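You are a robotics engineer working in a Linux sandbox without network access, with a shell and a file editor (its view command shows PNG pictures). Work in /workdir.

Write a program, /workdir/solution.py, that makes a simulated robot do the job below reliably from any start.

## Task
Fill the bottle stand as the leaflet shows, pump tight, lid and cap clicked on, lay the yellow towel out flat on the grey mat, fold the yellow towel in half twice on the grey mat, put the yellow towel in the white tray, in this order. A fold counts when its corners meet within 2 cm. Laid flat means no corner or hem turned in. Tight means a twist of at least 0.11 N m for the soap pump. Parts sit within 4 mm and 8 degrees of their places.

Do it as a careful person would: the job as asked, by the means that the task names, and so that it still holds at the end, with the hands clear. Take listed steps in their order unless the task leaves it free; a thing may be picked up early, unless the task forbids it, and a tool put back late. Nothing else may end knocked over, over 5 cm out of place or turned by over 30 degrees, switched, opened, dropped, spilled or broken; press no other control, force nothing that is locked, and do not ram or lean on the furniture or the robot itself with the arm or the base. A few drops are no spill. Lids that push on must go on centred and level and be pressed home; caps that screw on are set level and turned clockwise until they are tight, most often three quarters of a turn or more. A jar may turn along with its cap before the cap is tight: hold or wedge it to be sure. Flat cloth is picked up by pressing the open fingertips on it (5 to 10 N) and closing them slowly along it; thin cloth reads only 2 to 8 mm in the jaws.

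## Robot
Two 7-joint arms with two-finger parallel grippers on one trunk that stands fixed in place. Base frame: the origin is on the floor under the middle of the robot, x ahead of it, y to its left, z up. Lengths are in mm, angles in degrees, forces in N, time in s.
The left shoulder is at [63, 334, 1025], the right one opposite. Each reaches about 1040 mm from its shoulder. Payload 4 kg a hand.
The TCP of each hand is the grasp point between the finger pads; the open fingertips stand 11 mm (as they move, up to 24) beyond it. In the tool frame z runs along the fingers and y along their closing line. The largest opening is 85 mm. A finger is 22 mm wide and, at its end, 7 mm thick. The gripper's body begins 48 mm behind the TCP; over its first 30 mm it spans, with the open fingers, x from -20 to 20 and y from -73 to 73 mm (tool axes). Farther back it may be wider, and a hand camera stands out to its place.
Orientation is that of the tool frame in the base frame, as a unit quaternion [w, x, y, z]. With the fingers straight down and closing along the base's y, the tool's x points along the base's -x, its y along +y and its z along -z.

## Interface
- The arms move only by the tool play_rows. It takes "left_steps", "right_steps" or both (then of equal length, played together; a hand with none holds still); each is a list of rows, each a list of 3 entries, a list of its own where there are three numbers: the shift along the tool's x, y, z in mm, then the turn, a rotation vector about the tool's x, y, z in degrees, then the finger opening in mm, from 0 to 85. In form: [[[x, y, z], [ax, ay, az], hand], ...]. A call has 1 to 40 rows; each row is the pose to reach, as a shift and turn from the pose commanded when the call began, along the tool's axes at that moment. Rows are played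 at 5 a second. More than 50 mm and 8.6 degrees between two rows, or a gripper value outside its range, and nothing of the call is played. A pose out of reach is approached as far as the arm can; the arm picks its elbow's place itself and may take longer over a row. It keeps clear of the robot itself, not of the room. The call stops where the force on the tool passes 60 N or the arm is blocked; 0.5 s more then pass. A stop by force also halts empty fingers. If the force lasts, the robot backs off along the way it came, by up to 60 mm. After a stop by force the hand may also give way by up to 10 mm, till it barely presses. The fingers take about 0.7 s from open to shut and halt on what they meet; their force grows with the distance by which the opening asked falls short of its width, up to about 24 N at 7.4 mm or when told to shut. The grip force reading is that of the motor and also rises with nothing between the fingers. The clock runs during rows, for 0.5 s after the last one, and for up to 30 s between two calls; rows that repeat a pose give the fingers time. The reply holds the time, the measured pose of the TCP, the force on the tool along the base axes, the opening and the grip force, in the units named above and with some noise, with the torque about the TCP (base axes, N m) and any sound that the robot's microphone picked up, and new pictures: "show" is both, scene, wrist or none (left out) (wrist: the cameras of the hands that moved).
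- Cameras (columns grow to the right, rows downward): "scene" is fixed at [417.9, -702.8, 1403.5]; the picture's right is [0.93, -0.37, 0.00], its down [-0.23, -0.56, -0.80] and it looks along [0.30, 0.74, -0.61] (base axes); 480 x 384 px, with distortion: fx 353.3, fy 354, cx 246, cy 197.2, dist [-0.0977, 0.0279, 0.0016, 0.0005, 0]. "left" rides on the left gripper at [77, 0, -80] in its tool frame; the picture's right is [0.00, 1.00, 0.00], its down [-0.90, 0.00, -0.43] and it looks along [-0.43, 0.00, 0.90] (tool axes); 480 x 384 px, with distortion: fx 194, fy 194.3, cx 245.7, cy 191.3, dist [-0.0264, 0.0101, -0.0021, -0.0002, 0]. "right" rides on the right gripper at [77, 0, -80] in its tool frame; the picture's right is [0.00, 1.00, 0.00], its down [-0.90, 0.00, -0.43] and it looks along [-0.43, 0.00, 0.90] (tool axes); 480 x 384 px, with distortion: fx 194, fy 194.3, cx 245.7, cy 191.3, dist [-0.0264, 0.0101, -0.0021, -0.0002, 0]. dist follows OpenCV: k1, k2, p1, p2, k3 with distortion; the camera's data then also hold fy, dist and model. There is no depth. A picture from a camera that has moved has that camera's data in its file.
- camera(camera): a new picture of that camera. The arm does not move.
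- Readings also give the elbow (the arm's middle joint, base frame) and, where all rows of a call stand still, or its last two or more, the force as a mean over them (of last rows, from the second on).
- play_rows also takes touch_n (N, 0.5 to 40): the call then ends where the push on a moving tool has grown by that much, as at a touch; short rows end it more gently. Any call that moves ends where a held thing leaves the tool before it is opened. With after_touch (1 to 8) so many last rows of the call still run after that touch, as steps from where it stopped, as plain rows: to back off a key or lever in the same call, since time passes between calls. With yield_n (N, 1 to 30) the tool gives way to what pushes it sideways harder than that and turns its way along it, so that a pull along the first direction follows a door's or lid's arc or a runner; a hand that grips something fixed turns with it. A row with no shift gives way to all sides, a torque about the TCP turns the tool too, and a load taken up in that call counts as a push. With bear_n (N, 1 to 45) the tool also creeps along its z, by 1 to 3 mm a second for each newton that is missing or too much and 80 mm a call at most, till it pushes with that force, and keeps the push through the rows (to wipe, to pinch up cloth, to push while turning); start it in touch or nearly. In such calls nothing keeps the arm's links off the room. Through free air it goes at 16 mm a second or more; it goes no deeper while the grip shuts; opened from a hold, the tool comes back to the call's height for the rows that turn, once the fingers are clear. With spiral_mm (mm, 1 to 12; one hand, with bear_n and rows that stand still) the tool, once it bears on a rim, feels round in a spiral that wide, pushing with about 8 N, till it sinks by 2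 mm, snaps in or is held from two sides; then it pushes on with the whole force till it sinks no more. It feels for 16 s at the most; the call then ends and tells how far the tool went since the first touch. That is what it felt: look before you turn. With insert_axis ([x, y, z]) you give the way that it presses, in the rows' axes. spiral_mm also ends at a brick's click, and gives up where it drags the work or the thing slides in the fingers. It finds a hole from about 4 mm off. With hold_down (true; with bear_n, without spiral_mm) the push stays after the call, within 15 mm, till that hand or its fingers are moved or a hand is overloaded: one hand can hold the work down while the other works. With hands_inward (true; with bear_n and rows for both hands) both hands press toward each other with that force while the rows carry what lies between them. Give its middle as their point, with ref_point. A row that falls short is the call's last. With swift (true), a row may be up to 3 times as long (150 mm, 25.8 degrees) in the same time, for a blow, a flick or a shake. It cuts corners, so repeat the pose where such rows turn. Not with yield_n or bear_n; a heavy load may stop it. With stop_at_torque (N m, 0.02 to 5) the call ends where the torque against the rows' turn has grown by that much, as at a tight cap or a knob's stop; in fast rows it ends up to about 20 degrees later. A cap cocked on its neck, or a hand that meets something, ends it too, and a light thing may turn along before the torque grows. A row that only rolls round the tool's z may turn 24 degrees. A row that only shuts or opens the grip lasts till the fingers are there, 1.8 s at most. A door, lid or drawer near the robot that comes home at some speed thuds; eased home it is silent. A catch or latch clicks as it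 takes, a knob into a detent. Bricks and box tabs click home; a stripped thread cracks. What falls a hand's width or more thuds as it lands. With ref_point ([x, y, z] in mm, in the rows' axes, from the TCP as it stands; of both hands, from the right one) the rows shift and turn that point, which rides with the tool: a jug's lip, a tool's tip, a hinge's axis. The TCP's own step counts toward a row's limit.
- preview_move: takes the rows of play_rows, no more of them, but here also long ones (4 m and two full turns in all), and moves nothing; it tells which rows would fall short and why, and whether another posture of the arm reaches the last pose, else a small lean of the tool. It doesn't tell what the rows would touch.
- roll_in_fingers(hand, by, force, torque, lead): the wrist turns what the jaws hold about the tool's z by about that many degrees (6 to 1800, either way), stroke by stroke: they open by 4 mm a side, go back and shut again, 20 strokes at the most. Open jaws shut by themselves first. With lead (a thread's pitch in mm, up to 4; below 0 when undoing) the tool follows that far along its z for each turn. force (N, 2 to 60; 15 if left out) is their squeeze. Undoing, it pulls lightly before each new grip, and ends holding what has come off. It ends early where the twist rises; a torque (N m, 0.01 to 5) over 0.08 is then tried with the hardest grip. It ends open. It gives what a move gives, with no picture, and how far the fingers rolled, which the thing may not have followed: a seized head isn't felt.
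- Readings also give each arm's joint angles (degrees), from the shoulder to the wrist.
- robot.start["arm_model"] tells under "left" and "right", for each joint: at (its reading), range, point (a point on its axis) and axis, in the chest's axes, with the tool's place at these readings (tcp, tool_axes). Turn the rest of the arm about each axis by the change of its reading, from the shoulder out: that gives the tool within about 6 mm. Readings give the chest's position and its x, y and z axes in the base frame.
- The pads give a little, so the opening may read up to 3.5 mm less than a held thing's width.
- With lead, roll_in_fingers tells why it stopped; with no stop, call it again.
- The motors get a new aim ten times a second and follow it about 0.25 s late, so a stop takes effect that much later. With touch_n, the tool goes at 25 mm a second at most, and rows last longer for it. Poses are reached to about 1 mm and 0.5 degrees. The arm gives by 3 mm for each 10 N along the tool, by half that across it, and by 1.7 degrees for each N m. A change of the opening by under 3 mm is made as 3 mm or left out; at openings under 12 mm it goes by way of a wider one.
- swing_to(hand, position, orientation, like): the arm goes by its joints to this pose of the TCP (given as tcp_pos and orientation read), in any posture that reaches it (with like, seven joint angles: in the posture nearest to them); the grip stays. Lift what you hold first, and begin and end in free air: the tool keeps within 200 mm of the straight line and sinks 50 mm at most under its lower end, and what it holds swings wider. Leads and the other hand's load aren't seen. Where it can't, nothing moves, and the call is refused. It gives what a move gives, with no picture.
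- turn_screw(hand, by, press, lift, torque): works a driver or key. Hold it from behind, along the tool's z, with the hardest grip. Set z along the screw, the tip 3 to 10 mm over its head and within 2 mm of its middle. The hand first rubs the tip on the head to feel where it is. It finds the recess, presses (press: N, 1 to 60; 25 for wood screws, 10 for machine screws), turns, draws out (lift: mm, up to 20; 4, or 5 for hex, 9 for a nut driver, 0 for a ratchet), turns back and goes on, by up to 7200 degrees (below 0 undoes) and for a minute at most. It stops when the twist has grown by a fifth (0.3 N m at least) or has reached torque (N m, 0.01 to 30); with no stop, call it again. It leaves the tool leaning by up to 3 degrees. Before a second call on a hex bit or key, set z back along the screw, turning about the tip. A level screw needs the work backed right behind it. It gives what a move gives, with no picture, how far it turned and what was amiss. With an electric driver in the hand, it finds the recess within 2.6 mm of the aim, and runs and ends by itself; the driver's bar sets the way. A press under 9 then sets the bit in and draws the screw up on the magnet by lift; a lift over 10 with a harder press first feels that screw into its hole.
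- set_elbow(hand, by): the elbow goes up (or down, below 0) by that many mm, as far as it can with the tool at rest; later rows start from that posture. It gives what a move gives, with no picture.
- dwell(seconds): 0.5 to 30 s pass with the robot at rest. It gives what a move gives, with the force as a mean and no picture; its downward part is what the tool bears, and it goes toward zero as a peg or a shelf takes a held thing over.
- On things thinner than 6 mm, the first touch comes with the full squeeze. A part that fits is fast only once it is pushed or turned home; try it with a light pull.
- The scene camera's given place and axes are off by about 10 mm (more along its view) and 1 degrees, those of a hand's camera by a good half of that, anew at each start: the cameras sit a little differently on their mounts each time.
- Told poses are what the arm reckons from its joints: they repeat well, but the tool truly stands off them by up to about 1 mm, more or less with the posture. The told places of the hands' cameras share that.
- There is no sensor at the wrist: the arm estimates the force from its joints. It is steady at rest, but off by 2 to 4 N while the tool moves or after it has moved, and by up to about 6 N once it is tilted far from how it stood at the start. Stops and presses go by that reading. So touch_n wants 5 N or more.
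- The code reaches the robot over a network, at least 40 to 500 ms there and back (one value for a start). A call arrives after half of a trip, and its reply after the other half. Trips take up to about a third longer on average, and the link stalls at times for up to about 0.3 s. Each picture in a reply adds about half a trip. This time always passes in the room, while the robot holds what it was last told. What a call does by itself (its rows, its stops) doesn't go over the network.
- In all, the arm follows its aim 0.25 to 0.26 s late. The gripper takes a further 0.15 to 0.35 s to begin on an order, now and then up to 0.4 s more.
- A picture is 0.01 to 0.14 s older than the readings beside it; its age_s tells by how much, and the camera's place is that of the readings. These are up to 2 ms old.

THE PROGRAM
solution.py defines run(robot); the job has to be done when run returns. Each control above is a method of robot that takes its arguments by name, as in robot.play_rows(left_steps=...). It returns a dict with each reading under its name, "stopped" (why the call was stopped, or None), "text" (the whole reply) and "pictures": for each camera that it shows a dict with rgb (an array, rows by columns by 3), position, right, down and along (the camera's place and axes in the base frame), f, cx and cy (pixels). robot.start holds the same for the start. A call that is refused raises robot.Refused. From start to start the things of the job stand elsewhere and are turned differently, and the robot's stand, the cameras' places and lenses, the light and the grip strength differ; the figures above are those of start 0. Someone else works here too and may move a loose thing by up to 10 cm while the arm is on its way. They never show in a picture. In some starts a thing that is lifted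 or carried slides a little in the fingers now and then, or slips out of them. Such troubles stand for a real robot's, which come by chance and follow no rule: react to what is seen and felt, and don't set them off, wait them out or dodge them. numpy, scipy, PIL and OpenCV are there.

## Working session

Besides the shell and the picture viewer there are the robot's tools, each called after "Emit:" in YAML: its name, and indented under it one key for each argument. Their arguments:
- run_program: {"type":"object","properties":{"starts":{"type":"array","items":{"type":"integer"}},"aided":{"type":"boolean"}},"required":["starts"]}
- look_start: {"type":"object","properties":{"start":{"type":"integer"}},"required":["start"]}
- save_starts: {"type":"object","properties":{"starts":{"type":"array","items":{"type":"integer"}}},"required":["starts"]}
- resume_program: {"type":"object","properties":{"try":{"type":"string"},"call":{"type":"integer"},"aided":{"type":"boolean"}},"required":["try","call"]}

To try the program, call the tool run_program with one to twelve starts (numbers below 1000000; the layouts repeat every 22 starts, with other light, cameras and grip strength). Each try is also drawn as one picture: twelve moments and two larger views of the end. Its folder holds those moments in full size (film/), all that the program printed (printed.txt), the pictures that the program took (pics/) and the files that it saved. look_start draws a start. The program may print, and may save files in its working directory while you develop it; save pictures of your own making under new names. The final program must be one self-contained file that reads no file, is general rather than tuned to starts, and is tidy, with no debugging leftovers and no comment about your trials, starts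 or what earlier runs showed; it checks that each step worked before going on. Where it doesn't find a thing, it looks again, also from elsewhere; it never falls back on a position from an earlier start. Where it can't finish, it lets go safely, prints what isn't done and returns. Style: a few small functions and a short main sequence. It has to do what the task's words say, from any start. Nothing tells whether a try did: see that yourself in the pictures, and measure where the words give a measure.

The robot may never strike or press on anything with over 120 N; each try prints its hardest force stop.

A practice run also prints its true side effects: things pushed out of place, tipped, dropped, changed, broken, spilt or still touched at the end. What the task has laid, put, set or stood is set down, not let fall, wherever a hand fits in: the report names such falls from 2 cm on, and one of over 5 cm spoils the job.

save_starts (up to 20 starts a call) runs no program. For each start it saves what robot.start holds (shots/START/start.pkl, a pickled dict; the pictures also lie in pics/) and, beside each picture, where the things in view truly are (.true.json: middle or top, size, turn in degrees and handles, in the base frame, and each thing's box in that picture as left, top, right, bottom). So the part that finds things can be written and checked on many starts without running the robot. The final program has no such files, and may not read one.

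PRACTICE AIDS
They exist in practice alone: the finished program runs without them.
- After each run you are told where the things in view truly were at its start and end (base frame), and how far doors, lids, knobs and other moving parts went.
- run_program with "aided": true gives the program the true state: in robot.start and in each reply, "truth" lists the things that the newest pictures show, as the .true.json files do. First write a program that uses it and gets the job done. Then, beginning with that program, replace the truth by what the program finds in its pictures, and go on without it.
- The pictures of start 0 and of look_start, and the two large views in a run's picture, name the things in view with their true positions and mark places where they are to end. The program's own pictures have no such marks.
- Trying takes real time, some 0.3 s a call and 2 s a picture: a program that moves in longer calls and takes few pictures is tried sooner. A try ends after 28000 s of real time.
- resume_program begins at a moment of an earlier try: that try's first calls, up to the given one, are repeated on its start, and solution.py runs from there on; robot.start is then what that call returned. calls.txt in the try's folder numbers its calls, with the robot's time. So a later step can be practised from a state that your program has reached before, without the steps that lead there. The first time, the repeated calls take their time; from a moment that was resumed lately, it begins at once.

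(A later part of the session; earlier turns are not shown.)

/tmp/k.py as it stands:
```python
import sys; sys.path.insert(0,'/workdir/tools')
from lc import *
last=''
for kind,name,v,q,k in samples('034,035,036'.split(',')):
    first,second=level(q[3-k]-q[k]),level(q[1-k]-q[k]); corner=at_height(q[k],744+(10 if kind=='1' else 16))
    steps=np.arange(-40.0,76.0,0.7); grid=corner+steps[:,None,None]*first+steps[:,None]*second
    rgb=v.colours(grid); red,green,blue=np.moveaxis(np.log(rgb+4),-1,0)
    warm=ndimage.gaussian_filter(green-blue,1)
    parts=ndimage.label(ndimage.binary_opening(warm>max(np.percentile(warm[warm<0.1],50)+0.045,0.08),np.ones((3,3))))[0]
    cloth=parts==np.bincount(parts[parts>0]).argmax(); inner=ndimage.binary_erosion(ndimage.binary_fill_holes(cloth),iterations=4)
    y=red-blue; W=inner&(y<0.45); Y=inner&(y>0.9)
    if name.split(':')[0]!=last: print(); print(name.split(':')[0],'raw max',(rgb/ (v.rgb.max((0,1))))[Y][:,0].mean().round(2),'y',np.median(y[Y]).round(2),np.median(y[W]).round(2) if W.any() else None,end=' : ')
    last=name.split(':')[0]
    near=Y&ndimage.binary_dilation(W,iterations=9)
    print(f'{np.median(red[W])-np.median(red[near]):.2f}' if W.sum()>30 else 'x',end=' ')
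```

View /workdir/viz/f1.png

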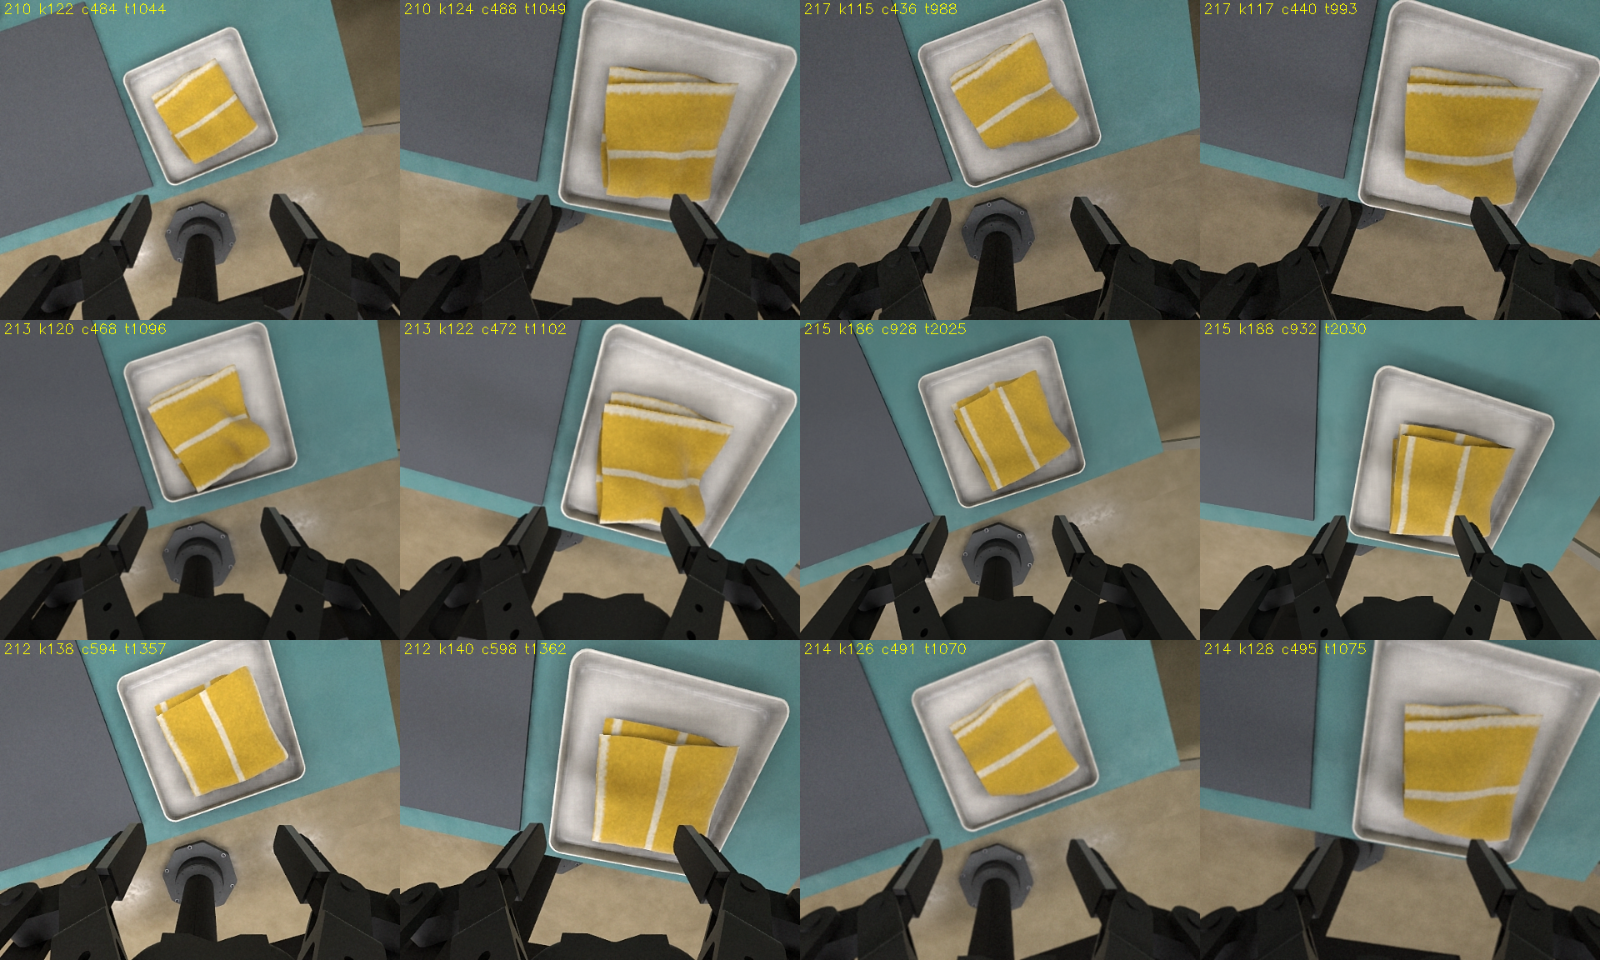

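```bash
cd /workdir; cat > tools/chain.py <<'E'
import json,glob,sys,numpy as np
rows=[]
for run in sys.argv[1].split(','):
  for p in sorted(glob.glob(f'/workdir/runs/{run}_start*/log.txt')):
    cur=None
    for l in open(p):
        if l[:3]=='F1 ':
            d=json.loads(l[3:]); A=np.array(d['after']); cur=dict(run=run,st=p.split('start')[1].split('/')[0],aim=d['aim'],got=d['got'],f=(A[2:]-A[:2])[:,:2],low=A[1,1]-A[0,1]); rows.append(cur)
        elif l[:3] in('FQ ','FS ','FT ') and cur is not None:
            d=json.loads(l[3:]); cur.setdefault(l[:2],np.array(d['after'])[:,:2])
f=lambda c:str(np.asarray(c).round().astype(int).tolist()).replace(' ','')
if __name__=='__main__':
  for r in rows:
    s=' '.join(f"{k} a{f(r[k][1]-r[k][0])} b{f(r[k][2]-r[k][3])} m{f((r[k][2]+r[k][3]-r[k][0]-r[k][1])/2)}" for k in('FQ','FS','FT') if k in r)
    print(r['run'],r['st'],'aim',f(r['aim'][1]) if np.ndim(r['aim'])==2 else r['aim'],'f',f(r['f']),r['low'],s)
E
python3 tools/chain.py 034,035,036,037 | cut -c1-190
```

```text
034 10 aim [-2.5, 4.5] f [[-1,11],[-6,8]] 311 
034 10 aim [-1.9, 8.2] f [[6,12],[-9,9]] 314 
034 13 aim [-2.5, 4.5] f [[-1,8],[2,2]] 311 
034 13 aim [-2.0, 3.9] f [[-4,9],[4,11]] 304 FQ a[10,6] b[12,-4] m[8,0] FS a[10,4] b[12,-3] m[8,-2] FT a[5,0] b[17,-2] m[1,-6]
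034 16 aim [-2.5, 4.5] f [[10,14],[7,8]] 315 
034 16 aim [-5.1, 3.6] f [[-15,9],[-4,-6]] 307 
034 16 aim [0.1, 6.9] f [[6,2],[31,-2]] 316 FQ a[-2,31] b[18,9] m[-4,13]
034 21 aim [-2.5, 4.5] f [[57,37],[11,33]] 293 FQ a[33,13] b[-15,49] m[8,-21]
034 25 aim [-2.5, 4.5] f [[2,13],[-8,8]] 314 
034 25 aim [-3.2, 8.5] f [[-10,12],[-10,4]] 307 
034 25 aim [1.2, 13.8] f [[10,16],[-5,10]] 314 
034 3 aim [-2.5, 4.5] f [[0,11],[-7,8]] 312 
034 3 aim [-2.0, 8.4] f [[9,16],[-4,10]] 299 FQ a[11,0] b[9,7] m[1,-4] FS a[11,0] b[7,9] m[4,-6] FT a[7,28] b[14,3] m[0,8]
034 32 aim [-2.5, 4.5] f [[19,19],[12,13]] 315 
034 32 aim [-7.8, 1.7] f [[0,12],[-4,4]] 319 FQ a[4,-4] b[8,-1] m[10,6] FS a[5,-4] b[6,1] m[12,4] FT a[-4,-3] b[16,-4] m[-1,10]
034 35 aim [-2.5, 4.5] f [[38,30],[8,19]] 313 
034 5 aim [-2.5, 4.5] f [[8,17],[-8,11]] 316 
034 54 aim [-2.5, 4.5] f [[8,13],[1,8]] 315 FQ a[7,0] b[10,8] m[6,2] FS a[8,1] b[9,9] m[8,2] FT a[3,0] b[12,2] m[-4,5]
034 8 aim [-2.5, 4.5] f [[1,14],[-2,13]] 312 FQ a[12,-1] b[12,6] m[5,-8] FS a[12,-1] b[11,4] m[6,-8] FT a[-13,45] b[11,3] m[-7,17]
035 10 aim [-4.0, 10.0] f [[-1,12],[0,6]] 317 FQ a[7,2] b[10,2] m[8,6] FS a[7,2] b[13,-2] m[7,6] FT a[-6,-3] b[14,-4] m[1,6]
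035 13 aim [-4.0, 10.0] f [[4,8],[20,-6]] 315 
035 13 aim [-5.6, 4.8] f [[-10,13],[-6,5]] 317 
035 16 aim [-4.0, 10.0] f [[5,12],[3,5]] 315 
035 16 aim [-3.1, 9.5] f [[-8,10],[-5,3]] 302 FQ a[4,-2] b[16,-5] m[-3,6] FS a[2,-1] b[19,-7] m[-6,6] FT a[2,-9] b[20,-7] m[-8,2]
035 18 aim [-4.0, 10.0] f [[-2,16],[0,15]] 290 FQ a[16,1] b[3,-2] m[0,4] FS a[15,2] b[2,-2] m[0,5] FT a[15,-10] b[7,-3] m[-6,4]
035 21 aim [-4.0, 10.0] f [[0,21],[-4,4]] 296 
035 21 aim [-3.2, 13.6] f [[-10,16],[-31,16]] 295 
035 25 aim [-4.0, 10.0] f [[-3,11],[-5,2]] 312 
035 25 aim [-3.8, 13.8] f [[-2,11],[8,4]] 298 FQ a[5,12] b[23,9] m[-2,-6] FS a[5,12] b[24,8] m[-4,-5] FT a[3,6] b[29,-1] m[-13,-2]
035 3 aim [-4.0, 10.0] f [[-2,8],[4,-2]] 314 FQ a[0,8] b[16,-2] m[11,6] FS a[0,8] b[16,-2] m[11,6] FT a[-6,2] b[13,-5] m[18,-6]
035 32 aim [-4.0, 10.0] f [[0,9],[10,-3]] 312 FQ a[-2,14] b[15,2] m[2,7] FS a[-2,15] b[15,1] m[2,8] FT a[-7,11] b[15,-7] m[0,3]
035 32 aim [-4.4, 6.8] f [[4,10],[3,4]] 317 
035 35 aim [-4.0, 10.0] f [[2,10],[1,2]] 310 FQ a[4,3] b[10,4] m[-1,4] FS a[3,5] b[12,4] m[-2,4] FT a[6,-3] b[11,1] m[4,1]
035 5 aim [-4.0, 10.0] f [[4,12],[-4,8]] 316 FQ a[8,-1] b[9,1] m[-6,3] FS a[8,-1] b[9,2] m[-6,2] FT a[7,-7] b[14,1] m[-6,-3]
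035 54 aim [-4.0, 10.0] f [[2,10],[16,0]] 316 
035 54 aim [-5.4, 5.8] f [[0,14],[-6,8]] 316 
035 8 aim [-4.0, 10.0] f [[-2,9],[0,-1]] 291 FQ a[1,4] b[16,-5] m[0,6] FS a[-1,3] b[16,-6] m[-2,6] FT a[4,-7] b[18,-5] m[-2,2]
036 100 aim [18,8] f [[2,14],[9,6]] 315 FQ a[7,10] b[11,4] m[7,8] FS a[8,9] b[12,2] m[6,10] FT a[6,5] b[14,2] m[4,10]
036 101 aim [18,8] f [[5,11],[24,-3]] 317 
036 102 aim [18,8] f [[10,14],[9,6]] 316 FQ a[8,11] b[11,7] m[-2,14] FS a[7,12] b[10,7] m[-2,14] FT a[6,10] b[11,3] m[0,16]
036 103 aim [18,8] f [[-5,13],[-2,10]] 309 FQ a[11,-1] b[13,-9] m[1,8] FS a[11,0] b[13,-8] m[2,7] FT a[42,-8] b[13,-6] m[16,1]
036 105 aim [18,8] f [[20,14],[16,11]] 314 
036 106 aim [18,8] f [[2,19],[2,14]] 291 
036 107 aim [18,8] f [[3,11],[-2,2]] 313 FQ a[4,3] b[16,2] m[-3,4] FS a[3,3] b[17,2] m[-4,4] FT a[34,-8] b[11,4] m[18,-4]
036 108 aim [18,8] f [[2,15],[-1,12]] 308 FQ a[13,1] b[10,-3] m[4,16]
036 110 aim [18,8] f [[4,10],[5,1]] 314 FQ a[2,8] b[12,3] m[-2,4] FS a[1,8] b[14,3] m[-4,4] FT a[28,-5] b[12,2] m[15,-4]
036 115 aim [18,8] f [[6,9],[-1,9]] 313 FQ a[9,2] b[15,3] m[3,4] FS a[9,3] b[15,4] m[3,2]
037 111 aim [18,7] f [[0,10],[-4,2]] 313 
037 111 aim [20,3] f [[-8,15],[-4,-1]] 316 
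037 111 aim [19,-1] f [[-6,10],[9,1]] 312 FQ a[2,11] b[18,-6] m[1,2]
037 111 aim [20,1] f [[1,14],[8,-1]] 316 FQ a[0,10] b[15,8] m[0,-7]
037 112 aim [18,7] f [[-2,7],[-1,3]] 292 FQ a[3,1] b[15,-7] m[19,-1]
037 113 aim [18,7] f [[0,12],[0,3]] 313 FQ a[2,3] b[12,1] m[-1,-4] FS a[3,2] b[15,-3] m[-2,-2] FT a[0,0] b[15,0] m[-2,-4]
037 114 aim [18,7] f [[14,13],[15,5]] 316 
037 114 aim [20,7] f [[-20,28],[-7,4]] 315 
037 114 aim [16,7] f [[-1,11],[4,4]] 318 FQ a[5,6] b[11,0] m[-1,1] FS a[5,7] b[13,-2] m[-2,2] FT a[3,2] b[15,-6] m[-3,2]
037 116 aim [18,7] f [[4,13],[15,3]] 315 
037 116 aim [19,8] f [[-4,10],[-1,5]] 308 FQ a[6,2] b[15,-2] m[8,-2] FS a[6,2] b[17,-5] m[6,-2] FT a[20,-3] b[14,-2] m[18,-4]
037 116 aim [21,7] f [[12,16],[9,8]] 316 
037 117 aim [18,7] f [[-1,11],[12,-2]] 316 
037 117 aim [20,9] f [[-8,15],[-3,11]] 310 FQ a[11,-1] b[11,-6] m[4,4]
037 117 aim [20,7] f [[6,14],[10,4]] 315 FQ a[5,11] b[9,9] m[-6,2]
037 119 aim [18,7] f [[-2,8],[-4,4]] 307 FQ a[4,-1] b[16,0] m[-2,0] FS a[4,-2] b[18,-5] m[-6,4] FT a[0,0] b[20,-10] m[-6,5]
037 119 aim [22,8] f [[7,13],[13,3]] 316 FQ a[4,15] b[13,4] m[4,2] FS a[5,15] b[16,1] m[2,4] FT a[1,16] b[19,-6] m[-1,8]
037 121 aim [18,7] f [[0,8],[0,2]] 308 FQ a[3,2] b[15,0] m[2,2]
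037 121 aim [20,5] f [[3,12],[-2,12]] 313 FQ a[11,2] b[10,5] m[6,6] FS a[11,2] b[11,3] m[5,6] FT a[8,-5] b[14,1] m[-2,6]
037 124 aim [18,7] f [[8,12],[-1,7]] 297 FQ a[7,1] b[11,1] m[10,-4] FS a[8,1] b[12,-1] m[8,-3] FT a[6,-5] b[13,-2] m[4,-2]
037 124 aim [19,6] f [[4,12],[8,5]] 316 
037 131 aim [18,7] f [[2,23],[-14,22]] 287 
037 131 aim [14,3] f [[3,12],[0,10]] 294 FQ a[9,2] b[14,0] m[-4,-2] FS a[9,2] b[13,3] m[-3,-4] FT a[5,-5] b[16,-2] m[-8,-2]
037 137 aim [18,7] f [[5,15],[-5,10]] 317 FQ a[10,-3] b[5,4] m[8,0] FS a[10,-3] b[6,3] m[7,0] FT a[-1,2] b[14,0] m[-4,7]
037 137 aim [18,4] f [[-7,15],[4,6]] 290 
037 137 aim [19,4] f [[4,15],[2,4]] 296 FQ a[4,3] b[12,5] m[6,-7] FS a[3,2] b[11,4] m[6,-7] FT a[-1,5] b[17,0] m[-1,0]
```

```bash
cd /workdir; for d in 034 035; do echo == $d; grep -A32 "def handle\|def lift_plans\|def tray_plans" dev_$d/m_towel.py | head -60 | cut -c1-170; done
```

```text
== 034
    def lift_plans(self, back):
        """Plans that take the folded towel where all its layers join and trail it over the rim into the tray, each with its twist."""
        quarter = self.quarter
        pull = level(quarter[2] - quarter[1])
        point = at_height(quarter[2] + 75 * level(quarter[3] - quarter[2]) - 16 * pull, self.top + 7)
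        end = at_height(self.tray.p - ((point - quarter.mean(0)) @ pull + 5) * back, self.top + 7)
        course = trailed(point, pull, end, -back)
        for hand, side in product(self.rig.hands, (0, 180)):
            steps = [(p + min(K['rise3'], 15 + norm(p - point), 0.9 * norm(p - end)) * UP, aim(heading(pull) + side + twist)) for p, twist in course]
            yield {hand: (pinch_at(hand, point, heading(pull) + side, 85), held_way(hand, steps))}, course[-1][1]

    def put_away(self):
        """Lays the folded towel in the tray."""
        for _ in range(3):
            plan, twist = max(self.lift_plans(self.line_up()), key=lambda found: self.rate(found[0]))
            (hand, (pinch, way)), = plan.items()
            log('PLAN tray', self.rate(plan), hand.name, round(heading(pinch.axes[:, 0])), round(angle_between(pinch.axes[:, 2], -UP)), round(twist), way[-1][0].round().t
            if self.pinch(plan, 10, 10) > 3:
                break
            self.release(plan, 85)
            self.follow(self.quarter)
        else:
            raise Trouble("the fingers missed the folded towel")
        try:
            self.carry({hand: way})
            self.rig.press(hand, 6)
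            self.rig.play({hand: [(hand.p, hand.R, 85)] * 7}, bear_n=6, insert_axis=(-UP @ hand.R).tolist())
            self.withdraw(plan)
        except Trouble:
            self.release(plan, 85)
            raise
        self.follow(self.tray.p + (self.quarter - self.quarter.mean(0)) @ turn(twist * UP).T)
        self.find_tray()
== 035
    def handle(self):
        """Where to take the folded towel: by the corner where all its layers join. Also the way to pull, and its angle from the first fold's side."""
        _, crease_end, heart, spine_end = self.quarter
        point = at_height(heart + K['pu'] * level(spine_end - heart) + K['pv'] * level(crease_end - heart), self.top + 7)
        pull = level(point - self.quarter.mean(0))
        return point, pull, wrap(heading(pull) - heading(heart - spine_end))

    def line_up(self):
        """Slides the folded towel to the side of the mat, its handle toward the tray; gives the way in which it is to arrive there."""
        for attempt in range(3):
            self.find_tray()
            _, pull, slant = self.handle()
            into = min((self.tray.R @ toward(azimuth) for azimuth in range(0, 360, 90)), key=lambda way: self.side * way @ self.mat.R[:, 1])
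            run_up = crossing(at_height(self.tray.p, self.top), turn(slant / 2 * UP) @ into, self.mat.at(0, -70 * self.side), self.mat.R[:, 0])
            goal, twist = self.mat.at(np.clip(self.mat.local(run_up)[0], -85, -20), -70 * self.side), wrap(heading(into) - heading(pull))
            if attempt == 2 or abs(twist) < 20 and norm((self.quarter.mean(0) - goal)[:2]) < 45:
                return turn(K['arrive'] * slant * UP) @ into
            self.slide(goal, twist)
            report_quarter(self, None)

    def lift_plans(self, arrival):
        """Plans that take the folded towel by its handle and trail it over the rim into the tray, each with its twist."""
        point, pull, _ = self.handle()
        end = at_height(self.tray.p + ((point - self.quarter.mean(0)) @ pull + 3) * arrival, self.top + 7)
        course = trailed(point, pull, end, arrival)
        for hand, side in product(self.rig.hands, (0, 180)):
            steps = [(p + min(K['rise3'], 15 + norm(p - point), 0.9 * norm(p - end)) * UP, aim(heading(pull) + side + twist)) for p, twist in course]
            yield {hand: (pinch_at(hand, point, heading(pull) + side, 85), held_way(hand, steps))}, course[-1][1]

    def put_away(self):
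        """Lays the folded towel in the tray."""
        for _ in range(3):
            plan, twist = max(self.lift_plans(self.line_up()), key=lambda found: self.rate(found[0]))
            (hand, (pinch, way)), = plan.items()
            log('PLAN tray', self.rate(plan), hand.name, round(heading(pinch.axes[:, 0])), round(angle_between(pinch.axes[:, 2], -UP)), round(twist), way[-1][0].round().t
            if self.pinch(plan, 10, 10) > 3:
                break
            self.release(plan, 85)
            self.follow(self.quarter)
        else:
            raise Trouble("the fingers missed the folded towel")
        try:
            self.carry({hand: way})
            self.rig.press(hand, 6)
            self.rig.play({hand: [(hand.p, hand.R, 85)] * 7}, bear_n=6, insert_axis=(-UP @ hand.R).tolist())
            self.withdraw(plan)
        except Trouble:
            self.release(plan, 85)
            raise
        self.follow(self.tray.p + (self.quarter - self.quarter.mean(0)) @ turn(twist * UP).T)
        self.find_tray()
        if abs(self.tray.local(self.quarter)[:, :2]).max() > 113:
            raise Trouble("the towel does not lie inside the tray")
```

```bash
cd /workdir; for k in 13 14 15 16 17 18 19 20 21; do echo "== x$k"; cut -c1-260 dev/x$k.py | head -22; done
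```

```text
== x13

V1 = dict(A=dict(open1=24, mode1='retreat', k1=4), B=dict(open1=44, mode1='up', k1=0))
V2 = dict(A=dict(end2=22, open2=30, mode2='retreat', lean2=9, along2=50, k2=-8, keep=0), B=dict(end2=24, open2=44, mode2='up', lean2=12, along2=35, k2=-10, keep=1))
LIFTS = dict(a=(20, 20, 45, 85), b=(32, 32, 45, 85), c=(42, 42, 45, 70), d=(20, 20, 135, 85), e=(36, 36, 135, 85), f=(45, 25, 0, 70), g=(25, 45, 90, 70))
TOWELS = (0, 8, 3, 14, 16, 5, 21, 2, 7, 13)
def choose(r, trial):
    k = TOWELS.index(START) + trial
    return {**V1['AB'[k % 2]], **V2['AB'[k // 2 % 2]], 'v1': 'AB'[k % 2], 'v2': 'AB'[k // 2 % 2]}
def next_lift(move):
    k = TOWELS.index(START); name = 'adbecfg'[(k + move * (1 + k % 3)) % 7]; mode = ('spread', 'up')[(k // 7 + move) % 2]
    return name + mode[0], dict(zip(('px', 'py', 'phi', 'open3'), LIFTS[name]), mode3=mode)

def job(robot, rig):
    mat, B = begin(robot, rig)
    if START not in TOWELS: return bottles(robot, rig, B, [B.soap])
    towel_trials(robot, rig, Laundry(rig, mat, [B.stand]), choose, 400)
== x14

V1 = dict(A=dict(shear=8, skew1=3), B=dict(shear=11, skew1=5))
V2 = dict(A=dict(end2=22, open2=30, mode2='retreat', lean2=9, force2=12, along2=72, k2=-8, apex2=100),
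          B=dict(end2=24, open2=44, mode2='up', lean2=14, force2=8, along2=72, k2=-12, apex2=100),
          C=dict(end2=22, open2=30, mode2='retreat', lean2=14, force2=12, along2=62, k2=-8, apex2=128))
LIFTS = dict(c=(42, 42, 45, 70), C=(50, 50, 45, 85), k=(36, 36, 45, 58), f=(48, 28, 0, 70), F=(58, 40, 0, 85))
TOWELS = (0, 8, 3, 14, 16, 5, 21, 2, 7, 13, 18, 10, 1, 4, 6, 9, 11, 12, 15, 17, 19, 20, 27, 40)
def choose(r, trial):
    k = TOWELS.index(START) + trial; a, b = 'AB'[k % 2], 'ABC'[k % 3]
    return {**V1[a], **V2[b], 'v1': a, 'v2': b, 'moves': 4, 'peel': (0, -8)[k // 2 % 2]}
def next_lift(r, move):
    k = TOWELS.index(START); name = 'cfCkF'[(k + move) % 5]; back, sweep, hard = r.randint(2, size=3)
    return f'{name}{back}{sweep}{hard}', dict(zip(('px', 'py', 'phi', 'open3'), LIFTS[name]), back=14 * back, sweep3=int(sweep), force3=(9, 18)[hard], spread3=(6, 14)[hard])

def job(robot, rig):
    mat, B = begin(robot, rig)
    towel_trials(robot, rig, Laundry(rig, mat, [B.stand]), choose, 760)
== x15

V1 = dict(A=dict(lag=0), B=dict(lag=0.5))
V2 = dict(P=dict(d2=56, w2=44, end2=32, open2=30, mode2='retreat', along2=64, k2=-4),
          Q=dict(d2=66, w2=50, end2=26, open2=34, mode2='retreat', along2=64, k2=-4),
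          R=dict(d2=54, w2=44, end2=30, open2=50, mode2='up', along2=64, k2=0))
LIFTS = dict(C=(50, 50, 45, 85), D=(58, 58, 45, 85))
TOWELS = (3, 10, 13, 18, 21, 5, 8, 16, 25, 32, 35, 54)
def choose(r, trial):
    k = TOWELS.index(START) + trial; a, b = 'AB'[k % 2], 'PQR'[k % 3]
    return {**V1[a], **V2[b], 'v1': a, 'v2': b, 'moves': 3, 'once': 1}
def next_lift(r, move):
    k = TOWELS.index(START) + 5 * move; name, back, sweep = 'CD'[k % 2], k // 2 % 2, k // 4 % 2
    return f'{name}{back}{sweep}', dict(zip(('px', 'py', 'phi', 'open3'), LIFTS[name]), back=14 * back, sweep3=sweep, force3=12, spread3=8)

def job(robot, rig):
    mat, B = begin(robot, rig)
    towel_trials(robot, rig, Laundry(rig, mat, [B.stand]), choose, 310)
== x16

V2 = dict(V=dict(w2=44, slant2=0, k2=8, end2=26, open2=50, mode2='retreat', drag2=25),
          W=dict(w2=58, slant2=0, k2=8, end2=26, open2=70, mode2='up', drag2=25),
          T=dict(w2=44, slant2=35, k2=5, end2=18, open2=26, mode2='retreat', drag2=25))
LIFTS = dict(C=(50, 50, 45, 85), D=(58, 58, 45, 85))
TOWELS = (3, 10, 13, 18, 21, 5, 8, 16, 25, 32, 35, 54)
def choose(r, trial):
    k = TOWELS.index(START) + trial; b = 'VWT'[k % 3]
    return {**V2[b], 'v1': 'A', 'v2': b, 'moves': 3, 'once': 1}
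def next_lift(r, move):
    k = TOWELS.index(START) + 5 * move; name, back = 'CD'[k % 2], k // 2 % 2
    return f'{name}{back}', dict(zip(('px', 'py', 'phi', 'open3'), LIFTS[name]), back=14 * back, sweep3=0, force3=12, spread3=8)

def job(robot, rig):
    mat, B = begin(robot, rig)
    towel_trials(robot, rig, Laundry(rig, mat, [B.stand]), choose, 310)
== x17

V2 = dict(T=dict(w2=44, slant2=35, k2=8, end2=18, open2=26, mode2='retreat', drag2=25),
          U=dict(w2=44, slant2=46, k2=6, end2=16, open2=24, mode2='retreat', drag2=25),
          S=dict(w2=36, slant2=42, k2=6, end2=16, open2=24, mode2='retreat', drag2=45))
LIFTS = dict(C=dict(spine=0, px=50, py=50, phi=45, open3=85, back=0, force3=12, spread3=8, least3=14.5),
             S=dict(spine=1, px=40, open3=50, lean3=0, slant3=35, force3=8, least3=6.5),
             R=dict(spine=1, px=52, open3=62, lean3=8, slant3=42, force3=8, least3=6.5))
NUDGES = dict(A=dict(wide=0, inset=22, push=45), B=dict(wide=50, inset=16, push=45))
TOWELS = (3, 10, 13, 18, 21, 5, 8, 16, 25, 32, 35, 54)
def choose(r, trial):
    k = TOWELS.index(START) + trial; b = 'TUS'[k % 3]
    return {**V2[b], 'v1': 'A', 'v2': b, 'moves': 2, 'once': 1}
def next_lift(r, move):
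    name = 'SRCS'[(TOWELS.index(START) + move) % 4]
    return name, LIFTS[name]
def next_nudge(move):
    name = 'AB'[(TOWELS.index(START) // 2 + move) % 2]
    return name, NUDGES[name]

def job(robot, rig):
    mat, B = begin(robot, rig)
    towel_trials(robot, rig, Laundry(rig, mat, [B.stand]), choose, 400)
== x18

V2 = dict(A=dict(d2=36, w2=50, slant2=40, k2=-9), B=dict(d2=42, w2=56, slant2=40, k2=-9), C=dict(d2=38, w2=52, slant2=15, k2=-9))
LIFTS = dict(P=dict(d3=58, w3=72, along3=70, thick3=16.5), Q=dict(d3=46, w3=60, along3=55, thick3=16.5), R=dict(d3=60, w3=74, along3=45, thick3=19))
TOWELS = (3, 10, 13, 18, 21, 5, 8, 16, 25, 32, 35, 54)
def choose(r, trial):
    k = TOWELS.index(START) + trial; b = 'ABC'[k % 3]
    return {**V2[b], 'v1': 'A', 'v2': b, 'moves': 3, 'once': 1}
def next_lift(r, move):
    name = 'PQR'[(TOWELS.index(START) // 3 + move) % 3]
    return name, LIFTS[name]
def next_nudge(move):
    return 'A', dict(wide=0, inset=22, push=38)

def job(robot, rig):
    mat, B = begin(robot, rig)
    towel_trials(robot, rig, Laundry(rig, mat, [B.stand]), choose, 340)
== x19

V1 = dict(A=dict(end1=16), B=dict(end1=24), C=dict(end1=16, retreat1=((10, 4), (20, 16), (24, 35), (24, 70))))
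LIFTS = dict(P=dict(d3=24, w3=40), Q=dict(d3=33, w3=48), R=dict(d3=44, w3=58))
TOWELS = (3, 10, 13, 18, 21, 5, 8, 16, 25, 32, 35, 54)
def choose(r, trial):
    k = TOWELS.index(START) + trial; b = 'ABC'[k % 3]
    return {**V1[b], 'v1': b, 'v2': 'C', 'moves': 2, 'once': 1}
def next_lift(r, move):
    name = 'PQR'[(TOWELS.index(START) // 3 + TOWELS.index(START)) % 3]
    return name, LIFTS[name]

def job(robot, rig):
    mat, B = begin(robot, rig)
    towel_trials(robot, rig, Laundry(rig, mat, [B.stand]), choose, 340)
== x20

V1 = dict(A=dict(end1=16), B=dict(end1=24), C=dict(end1=16, retreat1=((10, 4), (20, 16), (24, 35), (24, 70))))
LIFTS = dict(S=dict(diag3=0, pu=75, pv=16, w3=85, height3=10), T=dict(diag3=0, pu=75, pv=22, w3=70, height3=10),
             X=dict(diag3=1, pu=42, pv=42, w3=85, height3=10), Y=dict(diag3=1, pu=19, pv=19, w3=85, height3=0))
TOWELS = (3, 10, 13, 18, 21, 5, 8, 16, 25, 32, 35, 54)
def choose(r, trial):
    k = TOWELS.index(START) + trial; b = 'ABC'[k % 3]
    return {**V1[b], 'v1': b, 'v2': 'C', 'moves': (2, 1, 1, 0), 'once': 1}
def next_lift(r, move):
    k = TOWELS.index(START)
    name = ('ST', 'XY')[k % 2][(k // 2 + move) % 2]
    return name, LIFTS[name]

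def job(robot, rig):
    mat, B = begin(robot, rig)
    towel_trials(robot, rig, Laundry(rig, mat, [B.stand]), choose, 260)
== x21

V1 = dict(A=dict(end1=16, widen1=0, retreat1=None), D=dict(end1=14, widen1=85, ahead=0, retreat1=((0, 30), (0, 70))), F=dict(end1=14, widen1=70, ahead=23, retreat1=((6, 20), (12, 45), (12, 70))))
LIFTS = dict(L=dict(rise3=45), M=dict(rise3=70), H=dict(rise3=95))
TOWELS = (3, 10, 13, 18, 21, 5, 8, 16, 25, 32, 35, 54)
def choose(r, trial):
    k = TOWELS.index(START); b = ('DFADF'[k % 5], 'FD'[k % 2])[trial > 1]
    return {**V1[b], 'v1': b, 'v2': 'C', 'moves': (2, 0), 'once': 1, 'again': trial == 1}
def next_lift(r, move):
    k = TOWELS.index(START)
    name = 'LMH'[k % 3]
    return name, LIFTS[name]

def job(robot, rig):
    mat, B = begin(robot, rig)
    towel_trials(robot, rig, Laundry(rig, mat, [B.stand]), choose, 380)
```

```bash
cd /workdir; grep -n -A22 "^def look" dev/m_view.py; grep -n -A6 "^def aim\|^def lean" dev/m_geometry.py; sed -n 1,60p tools/plantest.py 2>/dev/null || ls tools; for f in runs/03[4567]_start*/log.txt; do s=${f#*start}; s=${s%%/*}; t=$(grep -m1 '^F1 ' $f | sed 's/.*"t": \([0-9]*\).*/\1/'); t0=$(grep -m1 -B3 '^TRAY' $f | grep -o 't=[0-9]*' | head -1); echo -n "L$((s%22)):$((t-${t0#t=})) "; done 2>/dev/null | tr ' ' '\n' | sort -V | tr '\n' ' '
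```

```text
183:def look(hand, target, azimuth, aside, above, floor):
184-    """A view of the target that looks toward the azimuth from that far aside and above."""
185-    p, R = sight(hand, target, target - aside * toward(azimuth) + above * UP, floor)
186-    with suppress(OutOfReach):
187-        hand.rig.fly(hand, p, R, 85, floor + 20)
188-    return photograph(hand)
90:def lean(azimuth, tilt):
91-    """The rotation that swings fingers from straight down toward the azimuth."""
92-    return turn(-tilt * toward(azimuth + 90))
93-
94-
95:def aim(azimuth, tilt=0.0):
96-    """Tool axes: camera side toward the azimuth, fingers leaning that way from straight down."""
97-    return lean(azimuth, tilt) @ turn(azimuth * UP) @ np.diag([1.0, -1.0, -1.0])
98-
99-
100-def chain(corners, count):
101-    """Points spread along each leg of a broken line."""
import sys,time,types; sys.path.insert(0,'/workdir/tools')
from ortho import *
ns['log']=lambda *a: print('   ',*a) if a[0][:4] in('PLAN','TROU','UNHA') else None
for k in 'seen before half quarter tray pass'.split(): ns['report_'+k]=lambda *a: None
globals().update(ns)
def setup(n,dx=0,dy=0):
    s,T=shot(n); rig=Rig(types.SimpleNamespace(start=s))
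    mat=frame(T['grey mat']['top'],T['grey mat']['yaw']+90); face_away(mat,90)
    things=make_things(); stand,soap,jar,gargle,cap,lid,pump,holder=things
    stand.p=at_height(mat.at(45,323),740); stand.R=mat.R
    for t,o in ((soap,(0,65,6)),(jar,(0,-2.5,6)),(gargle,(0,-69,6)),(cap,(0,-69,74)),(pump,(0,65,95))): t.p=stand.place(np.array(o,float)); t.R=mat.R
    Laundry.find_tray=lambda s: None; W=Laundry(rig,mat,[stand,soap,jar,gargle,cap,pump]); W.walls.p=W.tray.p=at_height(T['white tray']['top'],740); W.walls.R=W.tray.R=turn(T['white tray']['yaw']*UP)
    def play(tracks,**k):
        for h,t in tracks.items(): h.p,h.R,h.opening=t[-1]
    def fly(h,p,R,o,z): h.p,h.R=p,R
    rig.play,rig.fly=play,fly
    for h in rig.hands: h.read=lambda what: np.float64(6.2) if what=='width' else np.zeros(3); h.mount=np.ones(6)
    W.close_corner=lambda h,c: c
    quad=np.array([W.spot.at(a*146+dx,b*156+dy,3) for a,b in ((-1,-1),(1,-1),(1,1),(-1,1))])
    def see(height=3,above=0):
        W.cloth=types.SimpleNamespace(area=AREA*{3:1,8:.5,14:.25}[height],bounds=lambda q:q,ring=W.quarter,sides=lambda:(quad,np.zeros(4))); return W.cloth
    W.see=see
    W.layers=lambda q,k,z,i:(q[k]+(12*level(q[1]-q[0]) if z==10 else 0),[q[k]])
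    return W,T
if __name__=='__main__':
  for n in (0,21):
    W,T=setup(n); print('START',n,W.tray.p,T['white tray']['yaw']); t0=time.time()
    half=W.halve(); h0=W.half.copy()
    cl=types.SimpleNamespace(middle=h0.mean(0),edges=lambda:[],corners=[])
    W.open_out(cl,[free_edge(h0)],(),[],True)
    W.fold_twice(99); q=W.quarter.copy(); print('   chir',np.sign(cross(q[0]-q[1],q[0]-q[3])[2]),W.mat.local(q)[:,:2].round().tolist())
    for v in 'C':
        W.quarter=q.copy(); print('  ',v)
        try: W.put_away(); W.check_corners(20); print('    %.1f s'%(time.time()-t0), W.tray.local(W.quarter)[:,:2].round().tolist())
        except Trouble as e: print(e)
    W.lift_flap(-3.5); h0=W.half.copy(); cl.middle=h0.mean(0); W.open_out(cl,[free_edge(h0)],(),[],True)
```

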